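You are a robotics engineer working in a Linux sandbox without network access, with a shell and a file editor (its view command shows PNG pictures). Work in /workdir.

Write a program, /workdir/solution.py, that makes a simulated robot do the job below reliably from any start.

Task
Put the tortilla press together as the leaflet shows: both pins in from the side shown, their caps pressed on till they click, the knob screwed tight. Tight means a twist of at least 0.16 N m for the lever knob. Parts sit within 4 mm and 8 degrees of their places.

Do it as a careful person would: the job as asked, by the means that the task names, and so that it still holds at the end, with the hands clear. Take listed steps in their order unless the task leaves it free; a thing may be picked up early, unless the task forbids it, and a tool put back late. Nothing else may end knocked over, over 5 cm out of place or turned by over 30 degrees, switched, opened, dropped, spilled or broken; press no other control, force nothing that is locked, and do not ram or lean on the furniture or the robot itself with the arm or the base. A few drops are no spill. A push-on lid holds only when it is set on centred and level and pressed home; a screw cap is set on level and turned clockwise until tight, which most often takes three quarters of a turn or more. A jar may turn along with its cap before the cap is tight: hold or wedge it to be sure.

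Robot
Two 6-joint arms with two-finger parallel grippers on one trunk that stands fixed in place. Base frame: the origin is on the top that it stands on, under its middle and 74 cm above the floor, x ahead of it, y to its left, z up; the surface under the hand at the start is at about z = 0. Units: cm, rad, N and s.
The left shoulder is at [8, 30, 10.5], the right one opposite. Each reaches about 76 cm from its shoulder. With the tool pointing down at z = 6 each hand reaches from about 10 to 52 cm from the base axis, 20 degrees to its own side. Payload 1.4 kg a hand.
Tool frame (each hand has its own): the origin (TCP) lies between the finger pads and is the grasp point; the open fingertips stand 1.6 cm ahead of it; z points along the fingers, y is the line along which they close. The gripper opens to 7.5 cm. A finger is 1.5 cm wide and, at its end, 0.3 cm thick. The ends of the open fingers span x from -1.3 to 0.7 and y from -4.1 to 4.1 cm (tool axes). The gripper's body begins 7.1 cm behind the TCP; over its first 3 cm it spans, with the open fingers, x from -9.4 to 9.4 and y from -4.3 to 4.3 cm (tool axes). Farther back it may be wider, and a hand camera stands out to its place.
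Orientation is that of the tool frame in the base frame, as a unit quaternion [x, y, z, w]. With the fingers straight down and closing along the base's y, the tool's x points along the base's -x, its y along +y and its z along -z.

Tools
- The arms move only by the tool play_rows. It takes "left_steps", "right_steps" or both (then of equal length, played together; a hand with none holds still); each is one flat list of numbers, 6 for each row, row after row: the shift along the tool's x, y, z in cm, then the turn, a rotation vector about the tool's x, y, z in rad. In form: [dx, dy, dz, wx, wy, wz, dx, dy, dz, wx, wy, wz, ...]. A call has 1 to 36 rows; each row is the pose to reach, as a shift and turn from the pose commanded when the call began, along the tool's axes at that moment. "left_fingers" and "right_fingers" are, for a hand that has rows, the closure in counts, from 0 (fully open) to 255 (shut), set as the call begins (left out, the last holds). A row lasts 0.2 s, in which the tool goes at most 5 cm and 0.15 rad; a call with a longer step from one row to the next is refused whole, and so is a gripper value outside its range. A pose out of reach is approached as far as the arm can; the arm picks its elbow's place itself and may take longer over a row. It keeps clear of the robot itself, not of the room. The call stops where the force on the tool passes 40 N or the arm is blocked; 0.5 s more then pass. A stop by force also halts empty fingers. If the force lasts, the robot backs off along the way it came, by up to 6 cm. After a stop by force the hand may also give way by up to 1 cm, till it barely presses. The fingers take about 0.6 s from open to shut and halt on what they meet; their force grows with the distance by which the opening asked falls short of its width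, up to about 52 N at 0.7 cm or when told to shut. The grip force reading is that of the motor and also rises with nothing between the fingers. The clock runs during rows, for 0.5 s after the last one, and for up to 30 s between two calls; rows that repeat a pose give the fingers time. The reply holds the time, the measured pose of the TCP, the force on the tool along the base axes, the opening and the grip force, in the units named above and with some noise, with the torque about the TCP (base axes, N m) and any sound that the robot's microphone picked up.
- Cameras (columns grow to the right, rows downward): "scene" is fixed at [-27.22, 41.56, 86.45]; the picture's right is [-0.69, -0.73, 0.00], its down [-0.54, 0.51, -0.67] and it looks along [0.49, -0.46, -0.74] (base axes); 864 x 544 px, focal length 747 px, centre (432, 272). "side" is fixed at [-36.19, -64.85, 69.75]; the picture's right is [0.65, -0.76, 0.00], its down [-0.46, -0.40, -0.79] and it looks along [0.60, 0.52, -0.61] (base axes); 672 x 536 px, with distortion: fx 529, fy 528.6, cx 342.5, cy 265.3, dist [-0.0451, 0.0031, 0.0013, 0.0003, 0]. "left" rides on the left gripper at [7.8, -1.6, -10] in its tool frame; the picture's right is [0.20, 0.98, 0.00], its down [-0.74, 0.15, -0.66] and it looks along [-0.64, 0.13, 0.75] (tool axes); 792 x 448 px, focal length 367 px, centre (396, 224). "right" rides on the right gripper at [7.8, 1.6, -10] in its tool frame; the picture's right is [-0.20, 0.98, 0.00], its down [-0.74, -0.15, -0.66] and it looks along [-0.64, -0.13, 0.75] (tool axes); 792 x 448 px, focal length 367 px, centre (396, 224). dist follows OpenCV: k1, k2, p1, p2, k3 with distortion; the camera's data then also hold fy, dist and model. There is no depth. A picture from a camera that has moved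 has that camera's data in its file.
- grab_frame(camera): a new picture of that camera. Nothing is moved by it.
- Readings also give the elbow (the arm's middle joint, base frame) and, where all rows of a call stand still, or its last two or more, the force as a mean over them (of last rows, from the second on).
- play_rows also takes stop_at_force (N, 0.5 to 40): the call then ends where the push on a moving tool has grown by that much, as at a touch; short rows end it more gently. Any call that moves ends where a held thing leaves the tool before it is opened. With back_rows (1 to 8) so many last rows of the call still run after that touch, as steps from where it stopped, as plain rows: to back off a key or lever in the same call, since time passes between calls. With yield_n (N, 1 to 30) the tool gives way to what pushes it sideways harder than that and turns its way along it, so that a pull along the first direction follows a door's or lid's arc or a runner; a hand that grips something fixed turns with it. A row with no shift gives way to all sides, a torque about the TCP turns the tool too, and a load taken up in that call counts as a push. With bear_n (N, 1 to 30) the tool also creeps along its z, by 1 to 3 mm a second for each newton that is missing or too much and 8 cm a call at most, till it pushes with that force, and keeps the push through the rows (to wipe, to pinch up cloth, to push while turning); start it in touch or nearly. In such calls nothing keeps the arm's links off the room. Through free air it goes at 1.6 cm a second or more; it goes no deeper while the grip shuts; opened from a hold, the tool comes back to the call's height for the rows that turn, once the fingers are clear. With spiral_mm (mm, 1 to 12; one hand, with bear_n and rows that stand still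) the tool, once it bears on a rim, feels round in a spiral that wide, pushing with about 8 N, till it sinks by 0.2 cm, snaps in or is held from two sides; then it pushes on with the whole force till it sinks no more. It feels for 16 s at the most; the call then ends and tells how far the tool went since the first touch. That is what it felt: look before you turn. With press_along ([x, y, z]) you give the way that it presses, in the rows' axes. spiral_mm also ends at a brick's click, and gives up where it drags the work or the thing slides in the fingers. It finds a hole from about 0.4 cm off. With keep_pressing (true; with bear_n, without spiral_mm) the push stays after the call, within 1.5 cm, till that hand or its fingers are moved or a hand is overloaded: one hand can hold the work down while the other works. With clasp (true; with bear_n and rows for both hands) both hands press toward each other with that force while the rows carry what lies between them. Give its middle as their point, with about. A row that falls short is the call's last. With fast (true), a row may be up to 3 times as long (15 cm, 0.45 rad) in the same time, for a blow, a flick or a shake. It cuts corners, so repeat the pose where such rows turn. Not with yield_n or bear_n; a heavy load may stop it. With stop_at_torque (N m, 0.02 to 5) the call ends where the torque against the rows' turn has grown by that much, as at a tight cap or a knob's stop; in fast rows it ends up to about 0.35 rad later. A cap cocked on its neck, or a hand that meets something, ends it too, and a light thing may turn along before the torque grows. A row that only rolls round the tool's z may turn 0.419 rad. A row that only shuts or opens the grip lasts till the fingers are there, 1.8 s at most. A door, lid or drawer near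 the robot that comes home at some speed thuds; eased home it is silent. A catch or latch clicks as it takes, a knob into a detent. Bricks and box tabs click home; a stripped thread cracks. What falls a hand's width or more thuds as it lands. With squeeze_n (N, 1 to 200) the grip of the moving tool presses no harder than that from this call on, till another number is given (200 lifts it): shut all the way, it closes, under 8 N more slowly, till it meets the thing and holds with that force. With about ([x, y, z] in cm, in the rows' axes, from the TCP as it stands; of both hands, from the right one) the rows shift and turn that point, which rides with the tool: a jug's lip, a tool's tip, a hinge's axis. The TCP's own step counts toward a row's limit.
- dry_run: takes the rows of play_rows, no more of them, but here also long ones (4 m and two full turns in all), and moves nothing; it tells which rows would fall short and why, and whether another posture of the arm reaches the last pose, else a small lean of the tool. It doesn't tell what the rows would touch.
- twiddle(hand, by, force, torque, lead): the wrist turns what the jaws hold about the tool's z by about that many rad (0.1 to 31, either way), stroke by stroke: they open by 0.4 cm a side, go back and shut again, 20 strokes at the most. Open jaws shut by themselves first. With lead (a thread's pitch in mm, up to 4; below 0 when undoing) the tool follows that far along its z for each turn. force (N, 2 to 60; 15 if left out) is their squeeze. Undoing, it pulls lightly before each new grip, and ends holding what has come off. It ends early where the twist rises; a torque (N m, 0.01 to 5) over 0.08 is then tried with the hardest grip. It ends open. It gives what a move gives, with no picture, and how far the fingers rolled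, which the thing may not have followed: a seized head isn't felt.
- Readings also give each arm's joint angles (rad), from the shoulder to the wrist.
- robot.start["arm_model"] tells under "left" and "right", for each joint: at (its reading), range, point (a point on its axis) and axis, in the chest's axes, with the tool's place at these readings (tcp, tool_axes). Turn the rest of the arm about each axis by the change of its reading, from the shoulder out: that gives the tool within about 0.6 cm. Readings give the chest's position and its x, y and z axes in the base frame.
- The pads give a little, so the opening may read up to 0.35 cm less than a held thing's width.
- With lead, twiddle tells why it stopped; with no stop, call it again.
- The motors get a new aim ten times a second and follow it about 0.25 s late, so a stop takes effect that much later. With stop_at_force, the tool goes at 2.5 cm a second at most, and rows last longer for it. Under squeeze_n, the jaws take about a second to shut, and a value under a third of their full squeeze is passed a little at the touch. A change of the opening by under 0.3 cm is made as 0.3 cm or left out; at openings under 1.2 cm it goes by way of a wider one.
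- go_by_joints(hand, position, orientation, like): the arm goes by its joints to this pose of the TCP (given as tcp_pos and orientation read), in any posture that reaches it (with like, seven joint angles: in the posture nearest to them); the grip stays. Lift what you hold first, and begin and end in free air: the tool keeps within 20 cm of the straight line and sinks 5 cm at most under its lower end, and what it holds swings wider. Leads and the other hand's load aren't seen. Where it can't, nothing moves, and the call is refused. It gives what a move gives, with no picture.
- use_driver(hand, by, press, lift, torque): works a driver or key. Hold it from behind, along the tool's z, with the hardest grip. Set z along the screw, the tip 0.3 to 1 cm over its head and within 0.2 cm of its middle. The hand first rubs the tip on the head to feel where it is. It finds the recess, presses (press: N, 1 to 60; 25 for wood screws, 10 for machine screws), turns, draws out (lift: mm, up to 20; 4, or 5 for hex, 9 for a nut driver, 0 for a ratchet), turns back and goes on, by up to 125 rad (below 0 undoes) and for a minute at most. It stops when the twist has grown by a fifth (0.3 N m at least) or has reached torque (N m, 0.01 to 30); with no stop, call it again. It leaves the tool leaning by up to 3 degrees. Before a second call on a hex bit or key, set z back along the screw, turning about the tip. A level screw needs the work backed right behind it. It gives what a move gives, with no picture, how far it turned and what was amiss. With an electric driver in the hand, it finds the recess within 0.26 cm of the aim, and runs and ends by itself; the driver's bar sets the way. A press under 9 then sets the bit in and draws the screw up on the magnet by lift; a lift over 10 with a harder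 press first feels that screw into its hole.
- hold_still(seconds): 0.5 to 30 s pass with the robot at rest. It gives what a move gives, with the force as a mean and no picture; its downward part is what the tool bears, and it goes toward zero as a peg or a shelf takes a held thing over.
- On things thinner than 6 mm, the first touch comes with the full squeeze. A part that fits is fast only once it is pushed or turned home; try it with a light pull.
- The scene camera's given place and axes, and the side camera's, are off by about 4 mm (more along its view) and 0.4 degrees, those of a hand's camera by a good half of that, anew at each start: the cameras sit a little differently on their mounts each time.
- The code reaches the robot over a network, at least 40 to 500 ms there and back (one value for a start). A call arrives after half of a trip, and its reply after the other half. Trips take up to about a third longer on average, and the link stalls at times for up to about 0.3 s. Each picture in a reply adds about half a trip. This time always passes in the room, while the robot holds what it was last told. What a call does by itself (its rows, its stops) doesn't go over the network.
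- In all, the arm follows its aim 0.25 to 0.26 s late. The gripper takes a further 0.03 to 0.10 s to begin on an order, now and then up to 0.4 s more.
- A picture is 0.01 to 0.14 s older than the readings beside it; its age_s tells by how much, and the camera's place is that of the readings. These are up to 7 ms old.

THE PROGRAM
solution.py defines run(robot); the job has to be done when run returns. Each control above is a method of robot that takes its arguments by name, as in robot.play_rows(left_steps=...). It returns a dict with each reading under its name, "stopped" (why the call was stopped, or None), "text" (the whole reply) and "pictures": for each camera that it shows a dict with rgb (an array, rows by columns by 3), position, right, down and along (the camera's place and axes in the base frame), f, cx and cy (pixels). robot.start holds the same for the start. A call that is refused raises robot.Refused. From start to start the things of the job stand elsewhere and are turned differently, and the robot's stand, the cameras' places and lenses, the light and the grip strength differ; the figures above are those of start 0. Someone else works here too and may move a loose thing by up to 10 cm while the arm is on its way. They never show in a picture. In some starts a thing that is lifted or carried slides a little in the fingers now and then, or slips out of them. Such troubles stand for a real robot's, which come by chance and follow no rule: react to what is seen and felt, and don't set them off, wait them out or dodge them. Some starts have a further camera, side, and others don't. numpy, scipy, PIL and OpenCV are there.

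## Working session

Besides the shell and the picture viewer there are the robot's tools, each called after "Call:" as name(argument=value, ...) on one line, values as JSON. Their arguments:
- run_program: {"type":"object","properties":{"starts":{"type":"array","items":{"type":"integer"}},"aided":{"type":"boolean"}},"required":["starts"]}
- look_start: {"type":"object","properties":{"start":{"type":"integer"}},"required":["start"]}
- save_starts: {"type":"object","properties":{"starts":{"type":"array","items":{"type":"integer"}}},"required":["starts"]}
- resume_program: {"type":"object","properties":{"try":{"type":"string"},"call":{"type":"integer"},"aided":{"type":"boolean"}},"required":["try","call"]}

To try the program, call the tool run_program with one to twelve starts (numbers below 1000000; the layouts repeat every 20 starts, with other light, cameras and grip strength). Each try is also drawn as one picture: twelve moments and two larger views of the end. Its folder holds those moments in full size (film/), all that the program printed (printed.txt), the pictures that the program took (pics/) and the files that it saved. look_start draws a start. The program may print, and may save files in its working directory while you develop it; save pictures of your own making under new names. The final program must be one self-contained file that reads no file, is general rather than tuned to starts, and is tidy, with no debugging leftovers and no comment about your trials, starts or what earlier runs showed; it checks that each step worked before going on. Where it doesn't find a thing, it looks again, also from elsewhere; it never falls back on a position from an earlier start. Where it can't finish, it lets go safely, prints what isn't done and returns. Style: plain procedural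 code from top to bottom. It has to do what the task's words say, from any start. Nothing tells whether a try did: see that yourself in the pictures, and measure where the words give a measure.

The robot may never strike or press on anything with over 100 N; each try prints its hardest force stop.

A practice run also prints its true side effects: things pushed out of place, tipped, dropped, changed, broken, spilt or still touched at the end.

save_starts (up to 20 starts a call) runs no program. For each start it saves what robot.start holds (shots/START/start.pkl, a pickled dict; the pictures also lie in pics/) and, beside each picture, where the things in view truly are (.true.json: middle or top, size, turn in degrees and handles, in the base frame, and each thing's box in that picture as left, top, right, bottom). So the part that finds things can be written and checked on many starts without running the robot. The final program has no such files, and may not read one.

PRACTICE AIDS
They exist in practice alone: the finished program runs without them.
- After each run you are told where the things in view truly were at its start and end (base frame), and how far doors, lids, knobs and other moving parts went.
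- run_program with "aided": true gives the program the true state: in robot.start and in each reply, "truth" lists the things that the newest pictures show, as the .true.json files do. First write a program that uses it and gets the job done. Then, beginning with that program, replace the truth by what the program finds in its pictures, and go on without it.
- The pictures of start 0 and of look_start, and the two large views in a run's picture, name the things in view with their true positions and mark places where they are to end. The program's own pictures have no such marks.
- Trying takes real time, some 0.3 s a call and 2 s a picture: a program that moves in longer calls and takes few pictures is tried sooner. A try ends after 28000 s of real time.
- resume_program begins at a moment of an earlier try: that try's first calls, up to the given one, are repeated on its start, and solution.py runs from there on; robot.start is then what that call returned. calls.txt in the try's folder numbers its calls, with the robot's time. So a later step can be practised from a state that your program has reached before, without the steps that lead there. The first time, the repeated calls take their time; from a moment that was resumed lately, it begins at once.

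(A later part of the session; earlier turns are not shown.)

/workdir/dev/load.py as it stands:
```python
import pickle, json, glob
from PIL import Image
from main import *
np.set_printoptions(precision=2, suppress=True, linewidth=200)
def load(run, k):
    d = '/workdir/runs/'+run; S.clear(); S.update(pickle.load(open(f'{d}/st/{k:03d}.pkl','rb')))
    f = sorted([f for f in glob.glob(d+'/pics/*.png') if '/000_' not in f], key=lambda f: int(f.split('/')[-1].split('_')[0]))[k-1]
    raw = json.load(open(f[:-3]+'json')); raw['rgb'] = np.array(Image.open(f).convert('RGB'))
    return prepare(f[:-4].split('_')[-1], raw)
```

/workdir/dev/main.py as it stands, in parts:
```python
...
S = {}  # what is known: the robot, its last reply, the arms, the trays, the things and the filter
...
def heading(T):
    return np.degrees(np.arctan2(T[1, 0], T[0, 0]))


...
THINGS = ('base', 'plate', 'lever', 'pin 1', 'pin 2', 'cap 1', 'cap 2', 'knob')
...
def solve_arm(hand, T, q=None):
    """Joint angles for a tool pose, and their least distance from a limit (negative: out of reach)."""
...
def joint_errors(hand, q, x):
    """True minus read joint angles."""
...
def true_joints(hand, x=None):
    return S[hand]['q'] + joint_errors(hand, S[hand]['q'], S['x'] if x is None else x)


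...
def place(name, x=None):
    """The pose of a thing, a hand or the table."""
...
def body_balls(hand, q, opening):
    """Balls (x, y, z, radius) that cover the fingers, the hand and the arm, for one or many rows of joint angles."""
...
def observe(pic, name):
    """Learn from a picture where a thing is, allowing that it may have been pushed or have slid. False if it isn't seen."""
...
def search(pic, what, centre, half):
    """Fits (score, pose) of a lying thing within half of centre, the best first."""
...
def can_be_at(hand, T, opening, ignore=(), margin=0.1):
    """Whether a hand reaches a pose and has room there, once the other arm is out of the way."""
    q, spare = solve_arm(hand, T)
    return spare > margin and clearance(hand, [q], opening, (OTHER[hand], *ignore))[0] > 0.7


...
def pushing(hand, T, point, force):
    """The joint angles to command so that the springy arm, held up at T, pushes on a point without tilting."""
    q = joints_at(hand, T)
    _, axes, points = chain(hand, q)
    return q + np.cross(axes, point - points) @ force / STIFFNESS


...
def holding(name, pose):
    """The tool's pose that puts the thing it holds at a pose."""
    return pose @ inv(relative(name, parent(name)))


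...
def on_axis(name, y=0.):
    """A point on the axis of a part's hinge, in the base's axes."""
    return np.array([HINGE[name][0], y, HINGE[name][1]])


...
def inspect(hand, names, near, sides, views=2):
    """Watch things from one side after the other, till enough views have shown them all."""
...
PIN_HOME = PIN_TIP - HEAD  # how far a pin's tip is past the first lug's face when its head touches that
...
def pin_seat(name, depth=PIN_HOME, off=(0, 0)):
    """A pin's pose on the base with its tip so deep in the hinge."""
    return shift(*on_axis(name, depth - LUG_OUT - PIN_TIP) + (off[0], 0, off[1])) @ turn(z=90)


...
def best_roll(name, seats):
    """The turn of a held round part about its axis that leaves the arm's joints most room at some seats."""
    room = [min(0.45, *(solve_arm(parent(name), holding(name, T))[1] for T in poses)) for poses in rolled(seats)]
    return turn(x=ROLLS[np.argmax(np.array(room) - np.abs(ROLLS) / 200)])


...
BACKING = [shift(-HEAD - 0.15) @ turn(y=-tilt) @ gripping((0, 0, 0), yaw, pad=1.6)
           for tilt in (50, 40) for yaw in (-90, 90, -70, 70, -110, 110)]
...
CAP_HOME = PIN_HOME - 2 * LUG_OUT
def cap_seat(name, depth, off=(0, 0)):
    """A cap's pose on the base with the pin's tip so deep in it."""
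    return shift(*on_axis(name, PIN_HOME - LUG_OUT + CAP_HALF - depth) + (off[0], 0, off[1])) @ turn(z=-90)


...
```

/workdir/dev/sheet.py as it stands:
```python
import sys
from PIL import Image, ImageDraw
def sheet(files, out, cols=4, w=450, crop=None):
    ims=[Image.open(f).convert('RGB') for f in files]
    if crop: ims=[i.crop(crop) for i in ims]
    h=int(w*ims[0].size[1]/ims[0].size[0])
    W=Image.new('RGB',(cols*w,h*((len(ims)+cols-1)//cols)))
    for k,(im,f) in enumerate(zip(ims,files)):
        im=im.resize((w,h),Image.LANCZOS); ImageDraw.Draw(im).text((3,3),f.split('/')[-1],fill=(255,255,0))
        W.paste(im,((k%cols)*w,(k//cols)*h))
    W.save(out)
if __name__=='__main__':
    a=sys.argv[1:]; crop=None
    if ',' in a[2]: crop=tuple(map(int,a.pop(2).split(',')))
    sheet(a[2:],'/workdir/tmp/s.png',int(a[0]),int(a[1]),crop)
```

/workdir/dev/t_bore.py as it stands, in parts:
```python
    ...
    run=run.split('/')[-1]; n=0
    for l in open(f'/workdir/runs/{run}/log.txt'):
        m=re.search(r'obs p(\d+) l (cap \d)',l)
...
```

```bash
cd /workdir; grep -v fingers runs/013_start32/log.txt | cut -c1-150 | sed -n '/^163 /,/^216 /p' | grep ' obs'; cd dev; export OMP_NUM_THREADS=1; cat > t1.py <<'E'
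from load import *
import sys
def study(run,k,name):
    load(run,k); pin=name.replace('cap','pin'); seats=[cap_seat(name, -2), cap_seat(name, CAP_HOME)]
    roll=best_roll(name,seats); T=holding(name, place('base') @ cap_seat(name, CAP_HOME) @ roll)
    for j,B in enumerate(BACKING):
        aim=lambda d: place('base') @ pin_seat(pin, d) @ B
        if all(can_be_at('right', aim(depth), 0, THINGS, 0.25) for depth in (3, PIN_HOME)): break
    out=[]
    for f in (0,10,16,24):
        push=f*place('base')[:3,1]; pt=(place('base') @ cap_seat(name, CAP_HOME))[:3,3]
        ql,qr=pushing('left',T,pt,-push),pushing('right',aim(PIN_HOME),pt,push)
        a,b=body_balls('left',ql,1.7),body_balls('right',qr,0)
        D=norm(a[:,None,:3]-b[None,:,:3],axis=2)-a[:,None,3]-b[None,:,3]; i=np.unravel_index(D.argmin(),D.shape)
        out.append('%d: %.1f (%d,%d)'%(f,D.min(),*i))
    print(run,name,'base',place('base')[:2,3],'%.0f'%heading(place('base')),'B',j,'zl',T[:3,2],'xl',T[:3,0],'zr',aim(0)[:3,2],'xr',aim(0)[:3,0],out)
import re
for run in sys.argv[1:]:
    L=open(f'/workdir/runs/{run}/log.txt').read().split('\n')
    for i,l in enumerate(L):
        if ' home ' in l:
            m=[re.search(r'obs p(\d+) . (cap \d)',x) for x in L[:i]]; m=[x for x in m if x][-1]; study(run,int(m[1]),m[2])
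E
python3 t1.py 013_start32 013_start33 013_start22
```

```text
165 318s  obs p55 l cap 1 0.60/0.63   sur 0 d 0.09 0.4 r 15 err[1.56 -0.66 0.00]
167 322s  obs p56 l cap 1 0.52/0.58 LOOSE  sur 0 d 0.09 4.5 r 15 err[0.53 -0.40 -0.05]
167 322s  obs p56 l base 0.54/0.54   sur 9 d 0.30 0.3 r 24 err[0.17 -1.13 -0.00] yaw -3.6
169 325s  obs p57 l base 0.55/0.55   sur 2 d 0.05 0.1 r 23 err[0.17 -1.15 -0.00] yaw -3.6
169 325s  obs p57 l cap 1 0.61/0.61   sur 0 d 0.02 0.4 r 15 err[0.43 -0.48 0.16]
171 330s  obs p58 r base 0.62/0.62   sur 2 d 0.29 0.6 r 20 err[0.17 -1.14 0.00] yaw -3.6
171 330s  obs p58 r cap 1 0.00/0.00  UNSEEN sur 0 d 0.00 0.0 r 28 err[0.44 -0.59 0.17]
173 337s  obs p59 r base 0.51/0.52   sur 6 d 0.58 0.8 r 32 err[0.20 -1.09 0.00] yaw -3.6
173 337s  obs p59 r cap 1 0.42/0.43   sur 0 d 0.14 0.2 r 33 err[0.47 -0.68 0.02]
176 345s  obs p60 r base 0.56/0.56   sur 4 d 0.23 0.3 r 31 err[0.16 -1.09 0.00] yaw -3.7
176 345s  obs p60 r cap 1 0.60/0.61   sur 1 d 0.19 0.7 r 27 err[0.42 -0.51 -0.07]
199 388s  obs p61 l cap 1 0.54/0.56   sur 0 d 0.01 0.5 r 15 err[0.37 -0.49 -0.07]
199 388s  obs p61 l base 0.39/0.43 LOOSE  sur 4 d 0.21 3.4 r 21 err[-0.10 -0.67 -0.02] yaw -4.3
201 392s  obs p62 l base 0.37/0.49 LOOSE  sur 2 d 0.72 1.9 r 24 err[0.30 -1.28 -0.03] yaw -2.5
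201 392s  obs p62 l cap 1 0.60/0.62   sur 0 d 0.01 0.4 r 15 err[0.55 -0.57 0.08]
203 398s  obs p63 r base 0.58/0.58   sur 6 d 0.56 1.0 r 18 err[0.21 -1.05 -0.04] yaw -2.6
203 398s  obs p63 r cap 1 0.00/0.00  UNSEEN sur 0 d 0.00 0.0 r 27 err[0.49 -0.50 0.05]
206 406s  obs p64 r base 0.48/0.47   sur 14 d 0.74 1.7 r 28 err[0.35 -0.90 -0.05] yaw -2.2
206 406s  obs p64 r cap 1 0.65/0.67   sur 5 d 0.45 0.4 r 29 err[0.77 -0.68 -0.11]
208 412s  obs p65 r base 0.51/0.52   sur 8 d 0.27 0.8 r 34 err[0.26 -0.91 -0.03] yaw -2.5
208 412s  obs p65 r cap 1 0.55/0.65 LOOSE  sur 1 d 0.45 4.7 r 30 err[0.65 -0.27 -0.23]
013_start32 cap 1 base [27.58  6.5 ] 0 B 0 zl [-0.   -0.03 -1.  ] xl [-0.01  1.   -0.03] zr [-0.01  0.77 -0.64] xr [-1.   -0.01  0.01] ['0: 2.1 (10,4)', '10: -2.9 (10,14)', '16: -4.2 (8,14)', '24: -4.8 (6,14)']
013_start32 cap 1 base [27.85  6.17] 6 B 0 zl [ 0.01 -0.05 -1.  ] xl [-0.1   0.99 -0.05] zr [-0.08  0.77 -0.64] xr [-0.99 -0.1  -0.  ] ['0: 2.6 (10,4)', '10: -2.1 (10,14)', '16: -3.6 (8,14)', '24: -4.8 (6,14)']
013_start32 cap 2 base [27.68  5.94] 5 B 0 zl [ 0.04 -0.45 -0.89] xl [-0.08  0.89 -0.45] zr [-0.07  0.76 -0.64] xr [-1.   -0.09 -0.  ] ['0: 6.6 (10,4)', '10: -0.4 (1,0)', '16: -2.2 (3,5)', '24: -4.9 (4,14)']
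013_start33 cap 1 base [26.71 -6.23] 0 B 4 zl [-0.01 -0.44 -0.9 ] xl [-0.01  0.9  -0.44] zr [-0.01  0.77 -0.64] xr [-0.94  0.22  0.27] ['0: 6.8 (10,4)', '10: 0.3 (0,2)', '16: -1.0 (0,4)', '24: -0.4 (0,14)']
013_start33 cap 2 base [26.72 -6.28] 0 B 0 zl [-0.   -0.42 -0.91] xl [-0.01  0.91 -0.42] zr [-0.01  0.76 -0.65] xr [-1.   -0.01  0.01] ['0: 6.1 (10,4)', '10: -1.0 (1,0)', '16: -2.0 (2,4)', '24: -3.0 (4,14)']
013_start22 cap 1 base [26.75 -0.85] -3 B 2 zl [-0.02 -0.37 -0.93] xl [ 0.04  0.93 -0.37] zr [ 0.04  0.76 -0.64] xr [-0.95 -0.17 -0.26] ['0: 4.9 (10,8)', '10: -1.0 (2,2)', '16: -2.4 (4,4)', '24: -4.3 (4,14)']
013_start22 cap 2 base [26.7 -1. ] -3 B 0 zl [-0.02 -0.44 -0.9 ] xl [ 0.04  0.9  -0.44] zr [ 0.03  0.76 -0.65] xr [-1.    0.05  0.  ] ['0: 6.4 (10,4)', '10: -0.5 (1,0)', '16: -2.4 (2,4)', '24: -3.6 (4,14)']
```

```bash
cd /workdir; grep -h " play " runs/013_*/log.txt | grep -v "heard: snap\|stop_at_torque" | cut -c1-330; for r in 8 33; do echo == $r; sed -n '/STAGE fit the lever/,/STAGE fit the second pin/p' runs/013_start$r/log.txt | cut -c1-130 | sed -n '/knuckle/,$p' | head -42; done
```

```text
79 154s   play ['right'] {'right_fingers': 211} ['right hand out of reach, approached as far as the arm can: row 18 (row 18: the arm would meet the other arm; short by 0.3 cm and 0.0 rad)']
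83 159s   play ['right'] {'right_fingers': 0} ['stopped in row 5 (left hand): the arm was blocked (arm near the other arm); the commanded pose is now the measured one']
199 454s   play ['right'] {} ['stopped in row 6 (right hand): the held thing left the tool; the commanded pose is now the measured one']
188 374s   play ['left', 'right'] {} ['left hand out of reach, approached as far as the arm can: row 2 (row 2: the arm would meet the other arm; short by 0.6 cm and 0.017 rad)']
192 379s   play ['left', 'right'] {} ['right hand out of reach, approached as far as the arm can: row 3 (row 3: the arm would meet the other arm; short by 0.3 cm and 0.017 rad)']
195 384s   play ['right'] {'right_fingers': 0} ['stopped in row 3 (left hand): the arm was blocked (hand on the other arm); the commanded pose is now the measured one']
== 8
210 476s knuckle 0 [-0.56 0.00 1.06]
211 476s  obs p66 r lever 0.48/0.50   sur 3 d 0.28 0.3 r 15 err[0.41 -0.52 -0.11] yaw -1.9
212 476s  obs p67 l base 0.60/0.61   sur 1 d 0.04 0.1 r 38 err[0.10 -0.61 -0.02] yaw -2.0
212 476s  obs p67 l lever 0.68/0.67   sur 10 d 0.29 0.6 r 37 err[0.41 -0.46 0.05] yaw -1.8
212 476s knuckle 0 [-0.56 0.07 1.25]
221 504s  obs p68 l base 0.58/0.58   sur 2 d 0.30 0.2 r 26 err[0.17 -0.70 -0.03] yaw -2.2
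221 504s  obs p68 l lever 0.61/0.61   sur 3 d 0.47 2.2 r 23 err[0.42 -0.43 0.05] yaw -2.9
221 504s seated [0.08 0.10 0.46]
221 504s TROUBLE the lever is not in line with its hinge
225 513s  obs p69 l base 0.57/0.59   sur 3 d 0.14 0.3 r 29 err[0.14 -0.71 -0.03] yaw -2.3
228 523s  obs p70 l base 0.65/0.65   sur 9 d 0.32 0.5 r 24 err[0.08 -0.59 -0.03] yaw -2.3
228 523s  obs p70 l lever 0.44/0.46   sur 2 d 0.12 0.8 r 22 err[0.37 -0.34 0.01] yaw -2.8
228 523s seated [0.12 0.12 0.56]
231 531s  obs p71 r lever 0.54/0.55   sur 9 d 0.16 1.7 r 19 err[0.40 -0.39 -0.09] yaw -2.5
233 534s  obs p72 r lever 0.51/0.54   sur 6 d 0.18 0.9 r 16 err[0.41 -0.42 -0.19] yaw -2.4
237 542s  grasp right lever [0.07 -0.15 -0.06] [-0.18 -0.39 -0.00] gap 1.38 50.60
239 544s  obs p73 r lever 0.43/0.56 LOOSE  sur 12 d 0.36 1.3 r 14 err[0.49 -0.70 -0.46] yaw -1.7
241 546s  obs p74 r lever 0.59/0.55   sur 1 d 0.19 0.6 r 14 err[0.63 -0.79 -0.57] yaw -2.2
243 551s  obs p75 l base 0.62/0.62   sur 1 d 0.19 0.3 r 22 err[0.13 -0.60 -0.03] yaw -2.2
243 551s  obs p75 l lever 0.68/0.69   sur 13 d 0.56 2.6 r 17 err[0.26 -0.41 -0.06] yaw -2.0
247 562s  obs p76 l base 0.67/0.67   sur 2 d 0.17 0.2 r 31 err[0.12 -0.61 -0.04] yaw -2.2
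247 562s  obs p76 l lever 0.69/0.69   sur 1 d 0.14 0.3 r 29 err[0.33 -0.34 0.03] yaw -2.4
252 581s knuckle 0 [-0.37 0.03 1.32]
253 581s  obs p77 r lever 0.50/0.50   sur 1 d 0.12 0.2 r 14 err[0.29 -0.36 -0.11] yaw -2.1
254 581s  obs p78 l base 0.68/0.68   sur 0 d 0.02 0.1 r 31 err[0.10 -0.61 -0.04] yaw -2.2
254 581s  obs p78 l lever 0.62/0.64   sur 22 d 0.44 0.8 r 30 err[0.34 -0.22 0.14] yaw -2.3
254 581s knuckle 0 [-0.34 0.14 1.65]
258 598s knuckle -0.03 [-0.47 -0.02 1.30]
259 598s  obs p79 r lever 0.42/0.56 LOOSE  sur 11 d 0.24 5.7 r 14 err[0.21 -0.40 -0.39] yaw -2.9
260 598s  obs p80 l base 0.66/0.67   sur 0 d 0.03 0.1 r 31 err[0.10 -0.62 -0.04] yaw -2.2
260 598s  obs p80 l lever 0.61/0.64   sur 17 d 0.37 2.2 r 30 err[0.27 -0.18 0.01] yaw -3.1
260 598s knuckle -0.03 [-0.50 0.09 1.79]
267 624s knuckle 0.10 [-0.38 0.03 1.31]
268 624s  obs p81 r lever 0.50/0.60 LOOSE  sur 2 d 0.26 2.9 r 14 err[0.13 -0.22 -0.43] yaw -3.3
269 624s  obs p82 l base 0.67/0.67   sur 0 d 0.01 0.0 r 31 err[0.10 -0.61 -0.04] yaw -2.2
269 624s  obs p82 l lever 0.61/0.63   sur 19 d 0.51 2.0 r 30 err[0.31 -0.05 -0.01] yaw -3.5
269 624s knuckle 0.10 [-0.26 0.17 1.97]
275 648s knuckle -0.04 [-0.39 0.05 1.49]
276 648s  obs p83 r lever 0.56/0.66 LOOSE  sur 2 d 0.53 3.4 r 14 err[0.23 -0.27 -0.24] yaw -3.1
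277 648s  obs p84 l base 0.66/0.66   sur 0 d 0.02 0.0 r 31 err[0.10 -0.60 -0.05] yaw -2.2
277 648s  obs p84 l lever 0.61/0.63   sur 11 d 0.16 2.2 r 30 err[0.32 -0.12 0.00] yaw -3.2
277 648s knuckle -0.04 [-0.25 0.15 2.02]
== 33
212 457s knuckle 0 [-0.44 0.12 1.33]
213 457s  obs p66 r lever 0.45/0.52 LOOSE  sur 11 d 0.13 4.7 r 14 err[0.56 -0.32 -0.18] yaw -0.7
214 457s  obs p67 l base 0.62/0.62   sur 0 d 0.03 0.1 r 42 err[0.27 -0.31 0.04] yaw -0.7
214 457s  obs p67 l lever 0.60/0.63   sur 10 d 0.24 1.9 r 40 err[0.35 -0.32 -0.05] yaw -0.6
214 457s knuckle 0 [-0.52 -0.04 1.29]
222 479s  obs p68 l base 0.67/0.67   sur 1 d 0.15 0.2 r 25 err[0.30 -0.22 0.04] yaw -0.5
222 479s  obs p68 l lever 0.64/0.64   sur 15 d 0.70 5.6 r 23 err[0.35 -0.00 0.18] yaw 2.2
222 479s seated [-0.04 0.69 0.40]
222 479s TROUBLE the lever is not in line with its hinge
226 486s  fingers left 0.62 [0.31 -0.13 -0.09] [-0.15 0.03 0.06]
226 486s  obs p69 l base 0.60/0.60   sur 2 d 0.06 0.5 r 29 err[0.27 -0.21 0.04] yaw -0.6
228 492s  obs p70 l base 0.64/0.64   sur 2 d 0.13 0.1 r 24 err[0.33 -0.25 0.04] yaw -0.6
228 492s  obs p70 l lever 0.49/0.49   sur 21 d 0.70 1.7 r 22 err[0.42 -0.33 -0.03] yaw 0.6
228 492s seated [0.01 0.09 0.13]
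229 495s STAGE fit the second pin wall 855 cpu 70
```

```bash
cd /workdir; sed -n '/^277 /,/STAGE fit the second pin/p' runs/013_start8/log.txt | cut -c1-130 | tail -n +5; for r in 19 22 29 32 13 33 8; do echo == $r; grep "knuckle\|seated" runs/013_start$r/log.txt | cut -d' ' -f3- | tr '\n' ';' | cut -c1-600; echo; done; python3 dev/sheet.py 3 640 runs/013_start8/ov/0{67,68,70,80,81}.jpg runs/013_start33/ov/068.jpg
```

```text
285 674s  obs p85 r lever 0.64/0.66   sur 2 d 0.02 0.5 r 14 err[0.17 -0.24 -0.15] yaw -3.2
286 674s  obs p86 l base 0.67/0.67   sur 0 d 0.01 0.0 r 31 err[0.10 -0.60 -0.05] yaw -2.2
286 674s  obs p86 l lever 0.58/0.59   sur 11 d 0.40 1.1 r 30 err[0.36 -0.09 0.10] yaw -3.4
286 674s knuckle 0.15 [-0.32 0.24 1.43]
294 698s  obs p87 l base 0.63/0.64   sur 1 d 0.11 0.2 r 31 err[0.14 -0.60 -0.05] yaw -2.2
294 698s  obs p87 l lever 0.64/0.66   sur 10 d 0.29 3.5 r 29 err[0.26 -0.47 0.07] yaw -1.7
294 698s seated [-0.05 0.25 0.25]
295 700s STAGE fit the second pin wall 1183 cpu 82
== 19
knuckle 0 [0.24 0.04 1.30];knuckle 0 [0.26 0.09 1.23];seated [0.02 0.04 -0.21];knuckle 0 [-0.38 -0.01 1.43];knuckle 0 [-0.48 -0.09 1.30];seated [-0.06 0.12 0.09];

== 22
knuckle 0 [0.37 -0.07 1.37];knuckle 0 [0.45 -0.05 1.34];seated [0.02 -0.05 -0.17];knuckle 0 [-0.44 0.02 1.29];knuckle 0 [-0.41 -0.04 1.36];seated [0.05 0.01 -0.07];

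== 29
knuckle 0 [0.46 0.00 1.45];knuckle 0 [0.53 0.08 1.37];seated [0.05 0.05 -0.20];knuckle 0 [-0.37 0.03 1.31];knuckle 0 [-0.46 -0.15 1.46];seated [-0.01 0.14 0.09];

== 32
knuckle 0 [0.42 0.01 1.26];knuckle 0 [0.42 0.04 1.22];seated [-0.06 -0.09 -0.08];knuckle 0 [-0.29 -0.09 1.21];knuckle 0 [-0.29 -0.06 1.22];seated [0.09 0.00 -0.08];

== 13
knuckle 0 [0.51 -0.10 1.40];knuckle 0 [0.49 -0.07 1.35];seated [0.04 0.07 -0.23];knuckle 0 [-0.45 -0.03 1.25];knuckle 0 [-0.49 -0.05 1.23];seated [0.03 -0.01 -0.04];

== 33
knuckle 0 [0.43 -0.04 1.34];knuckle 0 [0.45 -0.04 1.31];seated [-0.08 -0.10 -0.04];knuckle 0 [-0.44 0.12 1.33];knuckle 0 [-0.52 -0.04 1.29];seated [-0.04 0.69 0.40];seated [0.01 0.09 0.13];

== 8
knuckle 0 [0.34 -0.07 1.31];knuckle 0 [0.41 0.00 1.23];seated [-0.01 0.08 -0.26];knuckle 0 [-0.56 0.00 1.06];knuckle 0 [-0.56 0.07 1.25];seated [0.08 0.10 0.46];seated [0.12 0.12 0.56];knuckle 0 [-0.37 0.03 1.32];knuckle 0 [-0.34 0.14 1.65];knuckle -0.03 [-0.47 -0.02 1.30];knuckle -0.03 [-0.50 0.09 1.79];knuckle 0.10 [-0.38 0.03 1.31];knuckle 0.10 [-0.26 0.17 1.97];knuckle -0.04 [-0.39 0.05 1.49];knuckle -0.04 [-0.25 0.15 2.02];knuckle 0.15 [-0.55 0.19 1.15];knuckle 0.15 [-0.32 0.24 1.43];seated [-0.05 0.25 0.25];
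```

View /workdir/tmp/s.png

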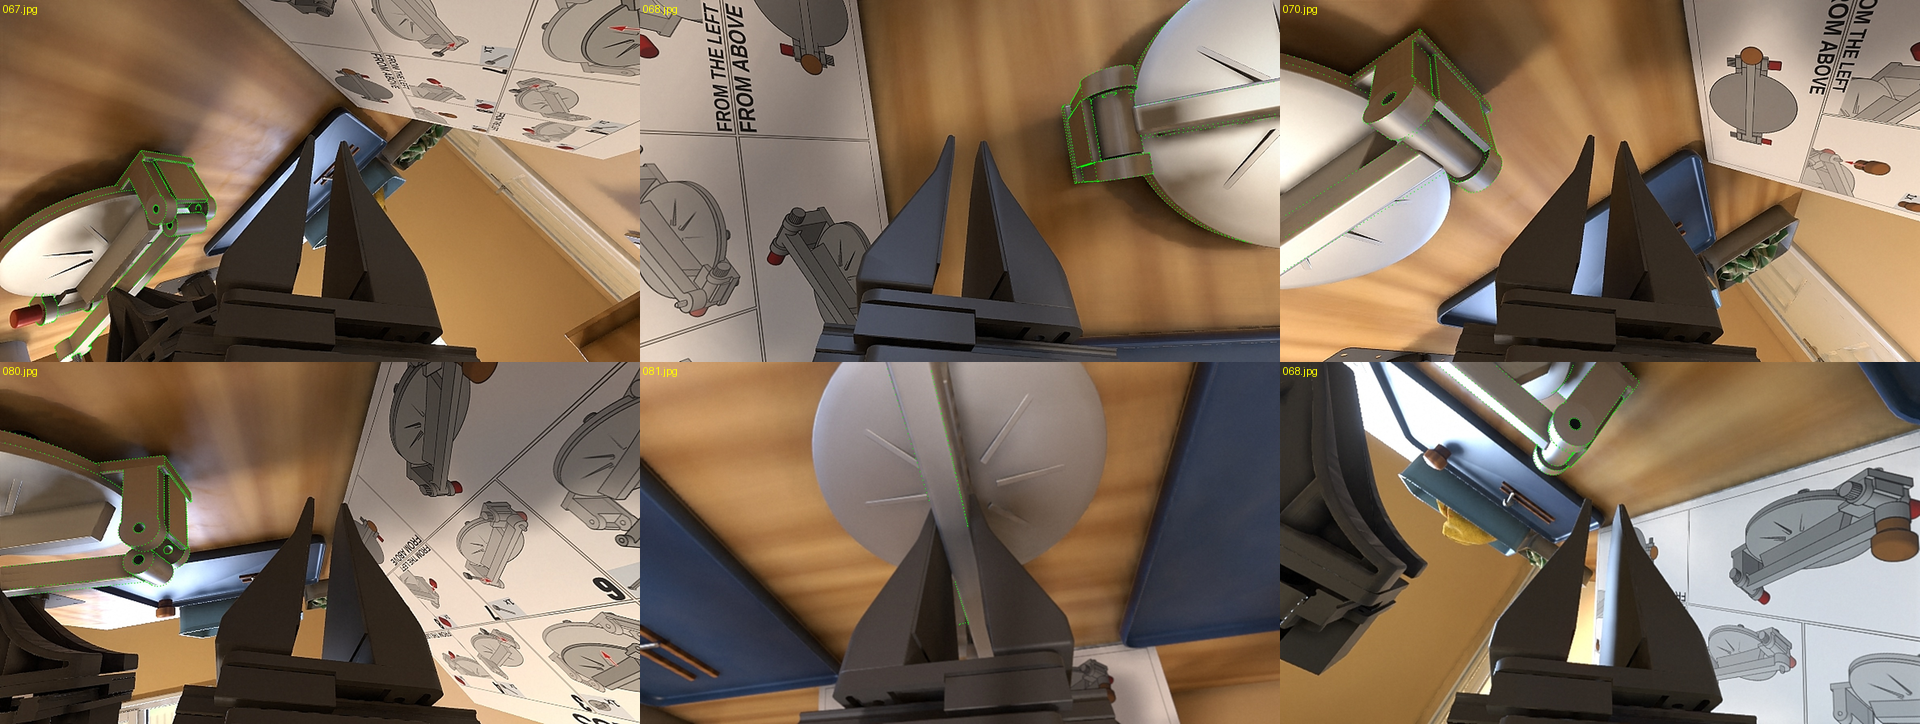

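```bash
cd /workdir; python3 - <<'E'
import cv2, numpy as np
a=cv2.imread('runs/013_start8/ov/070.jpg')[40:540,100:620]; b=cv2.imread('runs/013_start8/ov/068.jpg')[60:560,980:1500]; c=cv2.imread('runs/013_start8/ov/080.jpg')[150:650,80:600]
cv2.imwrite('tmp/s.png',np.hstack([a,b,c]))
E
sed -n '/^190 /,/^214 /p' runs/013_start19/log.txt | cut -c1-150; for r in 19 22 29 32 13 33 8; do echo == $r; grep -c "feel" runs/013_start$r/log.txt | tr '\n' ' ';  grep -c "s cap \[" runs/013_start$r/log.txt| tr '\n' ' '; grep -c " dab" runs/013_start$r/log.txt| tr '\n' ' '; grep " push" runs/013_start$r/log.txt | cut -d' ' -f4 | tr -d '\n'; grep "twist" runs/013_start$r/log.txt | cut -d' ' -f5 | tr '\n' ' '; grep -c UNSEEN runs/013_start$r/log.txt;  grep -c " stroke" runs/013_start$r/log.txt; done | tr '\n' ' '
```

```text
== 19 10 2 2 000000000.13 0.22 0.22 0.28 0.23 0.32 0.33 0.32 0.29 0.42 2 16 == 22 2 3 2 000000000.11 0.14 0.05 0.05 0.06 0.06 0.04 0.06 0.02 0.06 0.10 0.04 0.06 0.07 0.09 0.08 0.10 0.05 0.06 0.17 0.20 0.24 0.22 0.27 0.32 0.31 0.24 0.39 4 16 == 29 3 2 2 000000000.15 0.22 0.23 0.25 0.28 0.28 0.31 0.36 0.39 0.34 0.35 0.67 4 16 == 32 2 3 2 00000000.16 0.32 0.22 0.26 0.24 0.29 0.34 0.32 0.31 0.32 0.70 3 16 == 13 3 2 2 00000000.14 0.20 0.32 0.28 0.20 0.31 0.33 0.28 0.35 0.29 0.66 1 16 == 33 2 2 2 000000000.11 0.21 0.21 0.21 0.24 0.26 0.31 0.27 0.34 0.31 0.44 3 16 == 8 2 3 2 000000000.23 0.24 0.27 0.27 0.25 0.29 0.30 0.37 0.38 0.32 0.49 6 16 
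```

View /workdir/tmp/s.png

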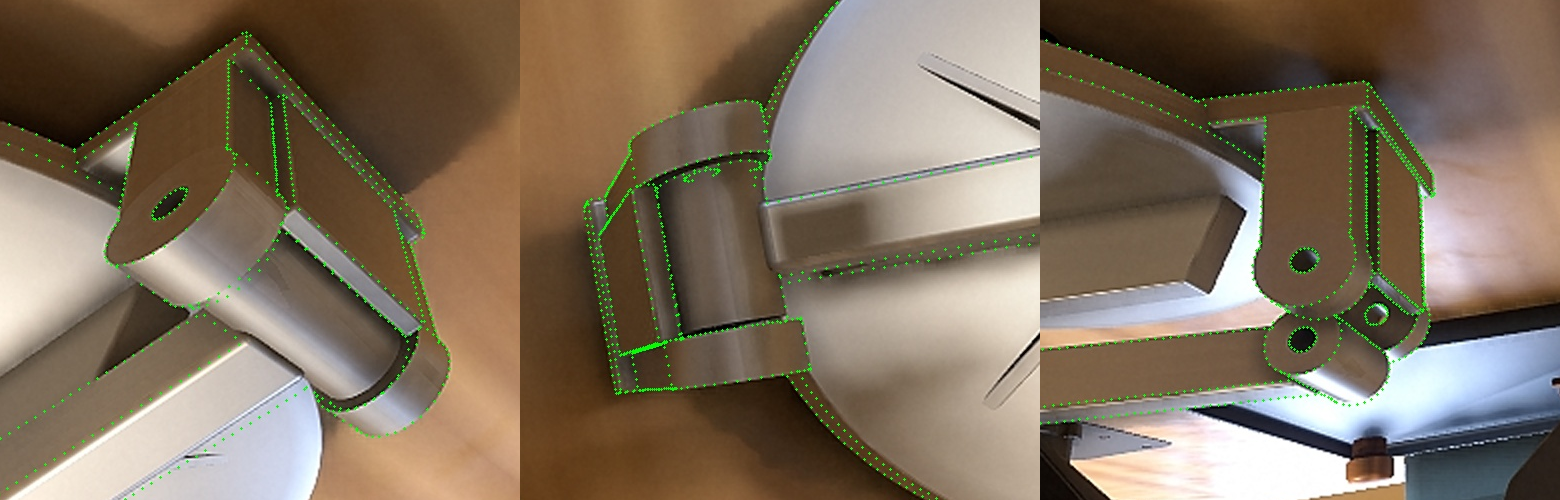

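```bash
cd /workdir; grep -B7 -A16 "held thing" runs/013_start19/log.txt | cut -c1-140; grep -B1 -A1 "feel" runs/013_start19/log.txt | cut -c1-130 | tail -14;  sed -n '/STAGE fit the second pin/,/feel/p' runs/013_start19/log.txt | tail -9 | cut -c1-130
```

```text
181 419s   play ['left', 'right'] {} ['heard: snap']
181 419s press 16 [-0.42 -1.88 0.19] [-0.01 0.17 0.27] [-1.6, 18.0, -0.3] [0.1, -14.3, 1.0]
188 433s  obs p58 l base 0.59/0.62   sur 2 d 0.23 0.5 r 22 err[0.64 -0.01 0.02] yaw -0.2
189 435s STAGE fit the lever wall 723 cpu 59
192 440s  obs p59 r lever 0.64/0.65   sur 7 d 0.52 0.9 r 19 err[0.16 -0.15 -0.09] yaw -1.4
194 443s  obs p60 r lever 0.66/0.66   sur 3 d 0.15 0.2 r 16 err[0.25 -0.20 -0.10] yaw -1.4
198 452s  grasp right lever [0.07 0.06 0.02] [0.28 -0.03 -0.25] gap 1.36 50.60
199 454s   play ['right'] {} ['stopped in row 6 (right hand): the held thing left the tool; the commanded pose is now the measured one']
200 455s TROUBLE the lever slipped out of the right hand
204 461s  fingers left 0.57 [-0.10 -0.13 -0.03] [0.46 0.01 0.13]
204 461s  obs p61 l base 0.59/0.59   sur 1 d 0.10 0.3 r 29 err[0.61 0.03 0.02] yaw -0.4
207 469s  fingers right 0.66 [0.36 -0.15 0.05] [-0.06 0.02 -0.21]
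207 469s  obs p62 r lever 0.78/0.78/0.49/0.51/0.78 new  sur 3 d 0.24 0.3 r 25 err[0.16 -0.24 -0.07] yaw -1.2
209 473s  obs p63 r lever 0.69/0.70   sur 5 d 0.12 0.8 r 18 err[0.17 -0.18 -0.09] yaw -1.1
211 476s  obs p64 r lever 0.67/0.68   sur 1 d 0.08 0.3 r 16 err[0.21 -0.15 -0.09] yaw -1.1
215 484s  grasp right lever [-0.04 0.01 0.02] [0.06 -0.00 0.13] gap 1.36 51.10
217 486s  obs p65 r lever 0.70/0.73   sur 1 d 0.03 0.4 r 14 err[0.16 -0.37 -0.03] yaw -1.0
219 491s  obs p66 r lever 0.47/0.48   sur 0 d 0.01 0.1 r 14 err[0.38 -0.11 0.08] yaw -1.2
221 495s  obs p67 l base 0.57/0.56   sur 1 d 0.17 0.3 r 26 err[0.58 -0.01 0.03] yaw -0.5
221 495s  obs p67 l lever 0.68/0.69   sur 4 d 0.51 0.7 r 22 err[0.61 0.12 -0.05] yaw -1.3
226 511s  obs p68 l base 0.58/0.58   sur 5 d 0.31 0.3 r 30 err[0.57 -0.13 0.03] yaw -0.6
226 511s  obs p68 l lever 0.63/0.64   sur 2 d 0.38 0.6 r 26 err[0.67 -0.18 -0.12] yaw -0.7
230 528s knuckle 0 [-0.38 -0.01 1.43]
231 528s  obs p69 r lever 0.40/0.52 LOOSE  sur 10 d 0.47 1.8 r 15 err[0.80 -0.37 -0.94] yaw -1.1
114 258s feel [0.00 0.00] [-0.28 0.17 -0.31]
118 272s feel [0.00 0.14] [-0.05 0.86 0.05]
119 272s  obs p41 l base 0.61/0.61   sur 0 d 0.04 0.1 r 28 err[0.79 -0.05 0.05] yaw -0.3
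--
266 612s  obs p80 l pin 2 0.63/0.63   sur 6 d 0.43 0.3 r 36 err[0.83 -0.01 0.09]
271 630s feel [0.00 0.00] [-0.15 0.37 -0.12]
277 649s feel [0.00 0.14] [-0.26 0.34 -0.19]
282 666s feel [-0.12 0.07] [-0.26 0.28 -0.04]
288 685s feel [-0.12 -0.07] [-0.30 0.31 -0.32]
294 705s feel [-0.00 -0.14] [-0.30 0.28 -0.55]
300 724s feel [0.12 -0.07] [0.00 0.25 -0.33]
305 741s feel [0.12 0.07] [0.01 0.43 0.04]
311 761s feel [0.00 0.28] [-0.04 0.74 0.20]
312 761s  obs p81 l base 0.67/0.67   sur 1 d 0.08 0.1 r 39 err[0.62 -0.15 0.02] yaw -0.4
250 571s  obs p76 r pin 2 0.62/0.63   sur 2 d 0.09 0.5 r 17 err[0.26 -0.81 -0.07]
255 583s  grasp right pin 2 [-0.10 -0.02 0.00] [0.15 0.34 -0.01] gap 1.64 51.00
257 585s  obs p77 r pin 2 0.70/0.70   sur 2 d 0.18 1.2 r 16 err[0.28 -0.93 0.02]
259 588s  obs p78 r base 0.56/0.57   sur 10 d 0.54 0.5 r 24 err[0.69 -0.17 0.02] yaw -0.3
263 599s  obs p79 l base 0.54/0.54   sur 2 d 0.18 0.3 r 25 err[0.64 -0.15 0.02] yaw -0.4
263 599s  obs p79 l pin 2 0.49/0.50   sur 1 d 0.17 0.7 r 31 err[0.53 0.01 0.32]
266 612s  obs p80 l base 0.67/0.67   sur 1 d 0.23 0.3 r 39 err[0.64 -0.14 0.02] yaw -0.4
266 612s  obs p80 l pin 2 0.63/0.63   sur 6 d 0.43 0.3 r 36 err[0.83 -0.01 0.09]
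271 630s feel [0.00 0.00] [-0.15 0.37 -0.12]
```

```bash
cd /workdir/dev; export OMP_NUM_THREADS=1; cat > t2.py <<'E'
from load import *
import main as M
pic=load('013_start0',31); observe(pic,'plate')
def play(paths,**o):
    q=S['right']['q']
    for k,T in enumerate(paths['right']):
        q=solve_arm('right',T,q)[0]; qt=q+joint_errors('right',q,S['x'])
        out=[]
        for a,b in ((body_balls('right',qt,1.3),body_balls('left',true_joints('left'),1.2)),(body_balls('right',q,1.3),body_balls('left',S['left']['q'],1.2))):
            D=norm(a[:,None,:3]-b[None,:,:3],axis=2)-a[:,None,3]-b[None,:,3]; i=np.unravel_index(D.argmin(),D.shape); out+=['%.1f'%D.min(),*map(int,i)]
        print(k+1,q,T[:3,3],out,a[i[0]],b[i[1]])
    raise SystemExit
M.play=play
print(np.degrees(joint_errors('right',S['right']['q'],S['x'])),np.degrees(joint_errors('left',S['left']['q'],S['x'])))
inspect('right', ['base', 'plate'], on_axis('plate') + (0, 0, 3), [(-0.3, -1, 1), (0, 0, 1)], 1)
E
python3 t2.py | cut -c1-200
```

```text
[ 0.61  0.26 -0.16  0.38  1.01  4.73] [-0.65 -0.44  1.17  1.39  0.88  1.91]
1 [ 0.03  0.02  1.97  1.27  0.95 -1.21] [ 28.83 -22.85   9.48] ['8.5', 10, 11, '7.8', 10, 11] [ 30.88 -20.44  19.35   2.  ] [ 24.93 -10.22  19.83   2.  ]
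2 [ 0.03  0.02  1.97  1.27  0.95 -1.21] [ 28.83 -22.85   9.48] ['8.5', 10, 11, '7.8', 10, 11] [ 30.88 -20.44  19.35   2.  ] [ 24.93 -10.22  19.83   2.  ]
3 [-0.05 -0.04  1.92  1.28  0.93 -1.16] [ 30.08 -24.31  12.08] ['8.8', 10, 17, '8.8', 10, 17] [ 31.7  -22.32  22.12   2.  ] [ 21.57 -12.92  28.87   4.6 ]
4 [-0.13 -0.11  1.88  1.29  0.9  -1.11] [ 30.93 -25.89  14.8 ] ['9.5', 10, 17, '9.3', 10, 17] [ 32.06 -24.24  24.97   2.  ] [ 21.57 -12.92  28.87   4.6 ]
5 [-0.21 -0.17  1.83  1.3   0.88 -1.06] [ 31.37 -27.51  17.59] ['10.5', 10, 17, '10.2', 10, 17] [ 31.94 -26.11  27.84   2.  ] [ 21.57 -12.92  28.87   4.6 ]
6 [-0.29 -0.23  1.79  1.32  0.86 -1.02] [ 31.38 -29.07  20.43] ['11.7', 8, 17, '11.3', 10, 17] [ 31.35 -27.83  30.72   2.  ] [ 21.57 -12.92  28.87   4.6 ]
7 [-0.36 -0.3   1.74  1.33  0.84 -0.97] [ 30.98 -30.5   23.26] ['12.7', 8, 17, '12.4', 8, 17] [ 29.15 -30.25  30.54   2.  ] [ 21.57 -12.92  28.87   4.6 ]
8 [-0.44 -0.36  1.7   1.34  0.81 -0.92] [ 30.21 -31.73  26.06] ['13.4', 4, 17, '13.2', 4, 17] [ 28.31 -31.55  29.09   2.  ] [ 21.57 -12.92  28.87   4.6 ]
9 [-0.52 -0.43  1.65  1.35  0.79 -0.87] [ 29.12 -32.66  28.79] ['14.0', 4, 17, '13.7', 4, 17] [ 27.03 -32.3   31.66   2.  ] [ 21.57 -12.92  28.87   4.6 ]
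10 [-0.6  -0.49  1.6   1.36  0.77 -0.82] [ 27.76 -33.26  31.39] ['14.2', 21, 12, '13.7', 21, 12] [  1.77 -27.09  23.91   4.3 ] [ 8.14 -8.52 20.24  2.  ]
11 [-0.68 -0.55  1.56  1.37  0.75 -0.78] [ 26.21 -33.46  33.84] ['13.5', 21, 12, '12.9', 21, 12] [  1.36 -26.23  23.42   4.3 ] [ 8.14 -8.52 20.24  2.  ]
12 [-0.68 -0.55  1.56  1.37  0.75 -0.78] [ 26.21 -33.46  33.84] ['13.5', 21, 12, '12.9', 21, 12] [  1.36 -26.23  23.42   4.3 ] [ 8.14 -8.52 20.24  2.  ]
13 [-0.51 -0.59  1.63  1.37  0.86 -0.63] [ 25.33 -30.71  31.59] ['12.0', 4, 17, '11.6', 4, 17] [ 23.24 -30.12  34.43   2.  ] [ 21.57 -12.92  28.87   4.6 ]
14 [-0.34 -0.63  1.7   1.37  0.97 -0.48] [ 24.06 -28.31  29.44] ['9.2', 4, 17, '8.8', 4, 17] [ 22.31 -27.86  32.52   2.  ] [ 21.57 -12.92  28.87   4.6 ]
15 [-0.17 -0.67  1.77  1.37  1.09 -0.33] [ 22.54 -26.31  27.39] ['7.0', 4, 17, '6.5', 4, 17] [ 21.11 -25.93  30.64   2.  ] [ 21.57 -12.92  28.87   4.6 ]
16 [-0.   -0.71  1.83  1.37  1.2  -0.18] [ 20.88 -24.74  25.43] ['5.4', 4, 17, '5.0', 4, 17] [ 19.75 -24.35  28.8    2.  ] [ 21.57 -12.92  28.87   4.6 ]
17 [ 0.17 -0.75  1.9   1.37  1.31 -0.03] [ 19.2  -23.58  23.55] ['4.7', 4, 17, '4.2', 8, 17] [ 19.11 -23.15  31.05   2.  ] [ 21.57 -12.92  28.87   4.6 ]
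18 [ 0.34 -0.79  1.97  1.37  1.42  0.12] [ 17.6  -22.81  21.75] ['3.9', 10, 17, '3.0', 10, 17] [ 20.1  -21.98  31.77   2.  ] [ 21.57 -12.92  28.87   4.6 ]
19 [ 0.51 -0.83  2.04  1.37  1.54  0.27] [ 16.18 -22.36  20.02] ['3.0', 10, 17, '2.2', 10, 17] [ 19.02 -21.27  29.93   2.  ] [ 21.57 -12.92  28.87   4.6 ]
20 [ 0.68 -0.86  2.11  1.37  1.65  0.41] [ 15.01 -22.15  18.36] ['2.8', 10, 17, '2.1', 10, 17] [ 17.97 -20.8   28.2    2.  ] [ 21.57 -12.92  28.87   4.6 ]
21 [ 0.85 -0.9   2.18  1.36  1.76  0.56] [ 14.12 -22.07  16.78] ['3.2', 10, 17, '2.6', 10, 17] [ 16.99 -20.53  26.62   2.  ] [ 21.57 -12.92  28.87   4.6 ]
22 [ 1.02 -0.94  2.25  1.36  1.88  0.71] [ 13.53 -22.03  15.3 ] ['3.9', 10, 17, '3.4', 10, 17] [ 16.12 -20.39  25.2    2.  ] [ 21.57 -12.92  28.87   4.6 ]
23 [ 1.02 -0.94  2.25  1.36  1.88  0.71] [ 13.53 -22.03  15.3 ] ['3.9', 10, 17, '3.4', 10, 17] [ 16.12 -20.39  25.2    2.  ] [ 21.57 -12.92  28.87   4.6 ]
24 [ 1.11 -0.9   2.15  1.39  1.84  0.73] [ 12.56 -20.41  17.54] ['2.9', 10, 17, '2.4', 10, 17] [ 15.2  -19.07  27.47   2.  ] [ 21.57 -12.92  28.87   4.6 ]
25 [ 1.2  -0.86  2.06  1.41  1.81  0.76] [ 11.35 -18.94  19.76] ['2.9', 10, 17, '2.4', 10, 17] [ 14.11 -17.88  29.7    2.  ] [ 21.57 -12.92  28.87   4.6 ]
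26 [ 1.28 -0.82  1.96  1.43  1.77  0.78] [  9.92 -17.66  21.97] ['3.9', 10, 17, '3.4', 10, 17] [ 12.87 -16.83  31.87   2.  ] [ 21.57 -12.92  28.87   4.6 ]
27 [ 1.28 -0.82  1.96  1.43  1.77  0.78] [  9.92 -17.66  21.97] ['3.9', 10, 17, '3.4', 10, 17] [ 12.87 -16.83  31.87   2.  ] [ 21.57 -12.92  28.87   4.6 ]
28 [ 1.24 -0.87  2.15  1.33  1.62  0.75] [  8.22 -16.95  17.8 ] ['3.5', 10, 17, '3.3', 10, 17] [ 12.26 -15.84  27.28   2.  ] [ 21.57 -12.92  28.87   4.6 ]
29 [ 1.2  -0.91  2.34  1.23  1.48  0.72] [  6.43 -16.6   13.7 ] ['3.9', 8, 12, '3.3', 17, 17] [ 10.6  -18.1   31.85   4.6 ] [ 21.57 -12.92  28.87   4.6 ]
```

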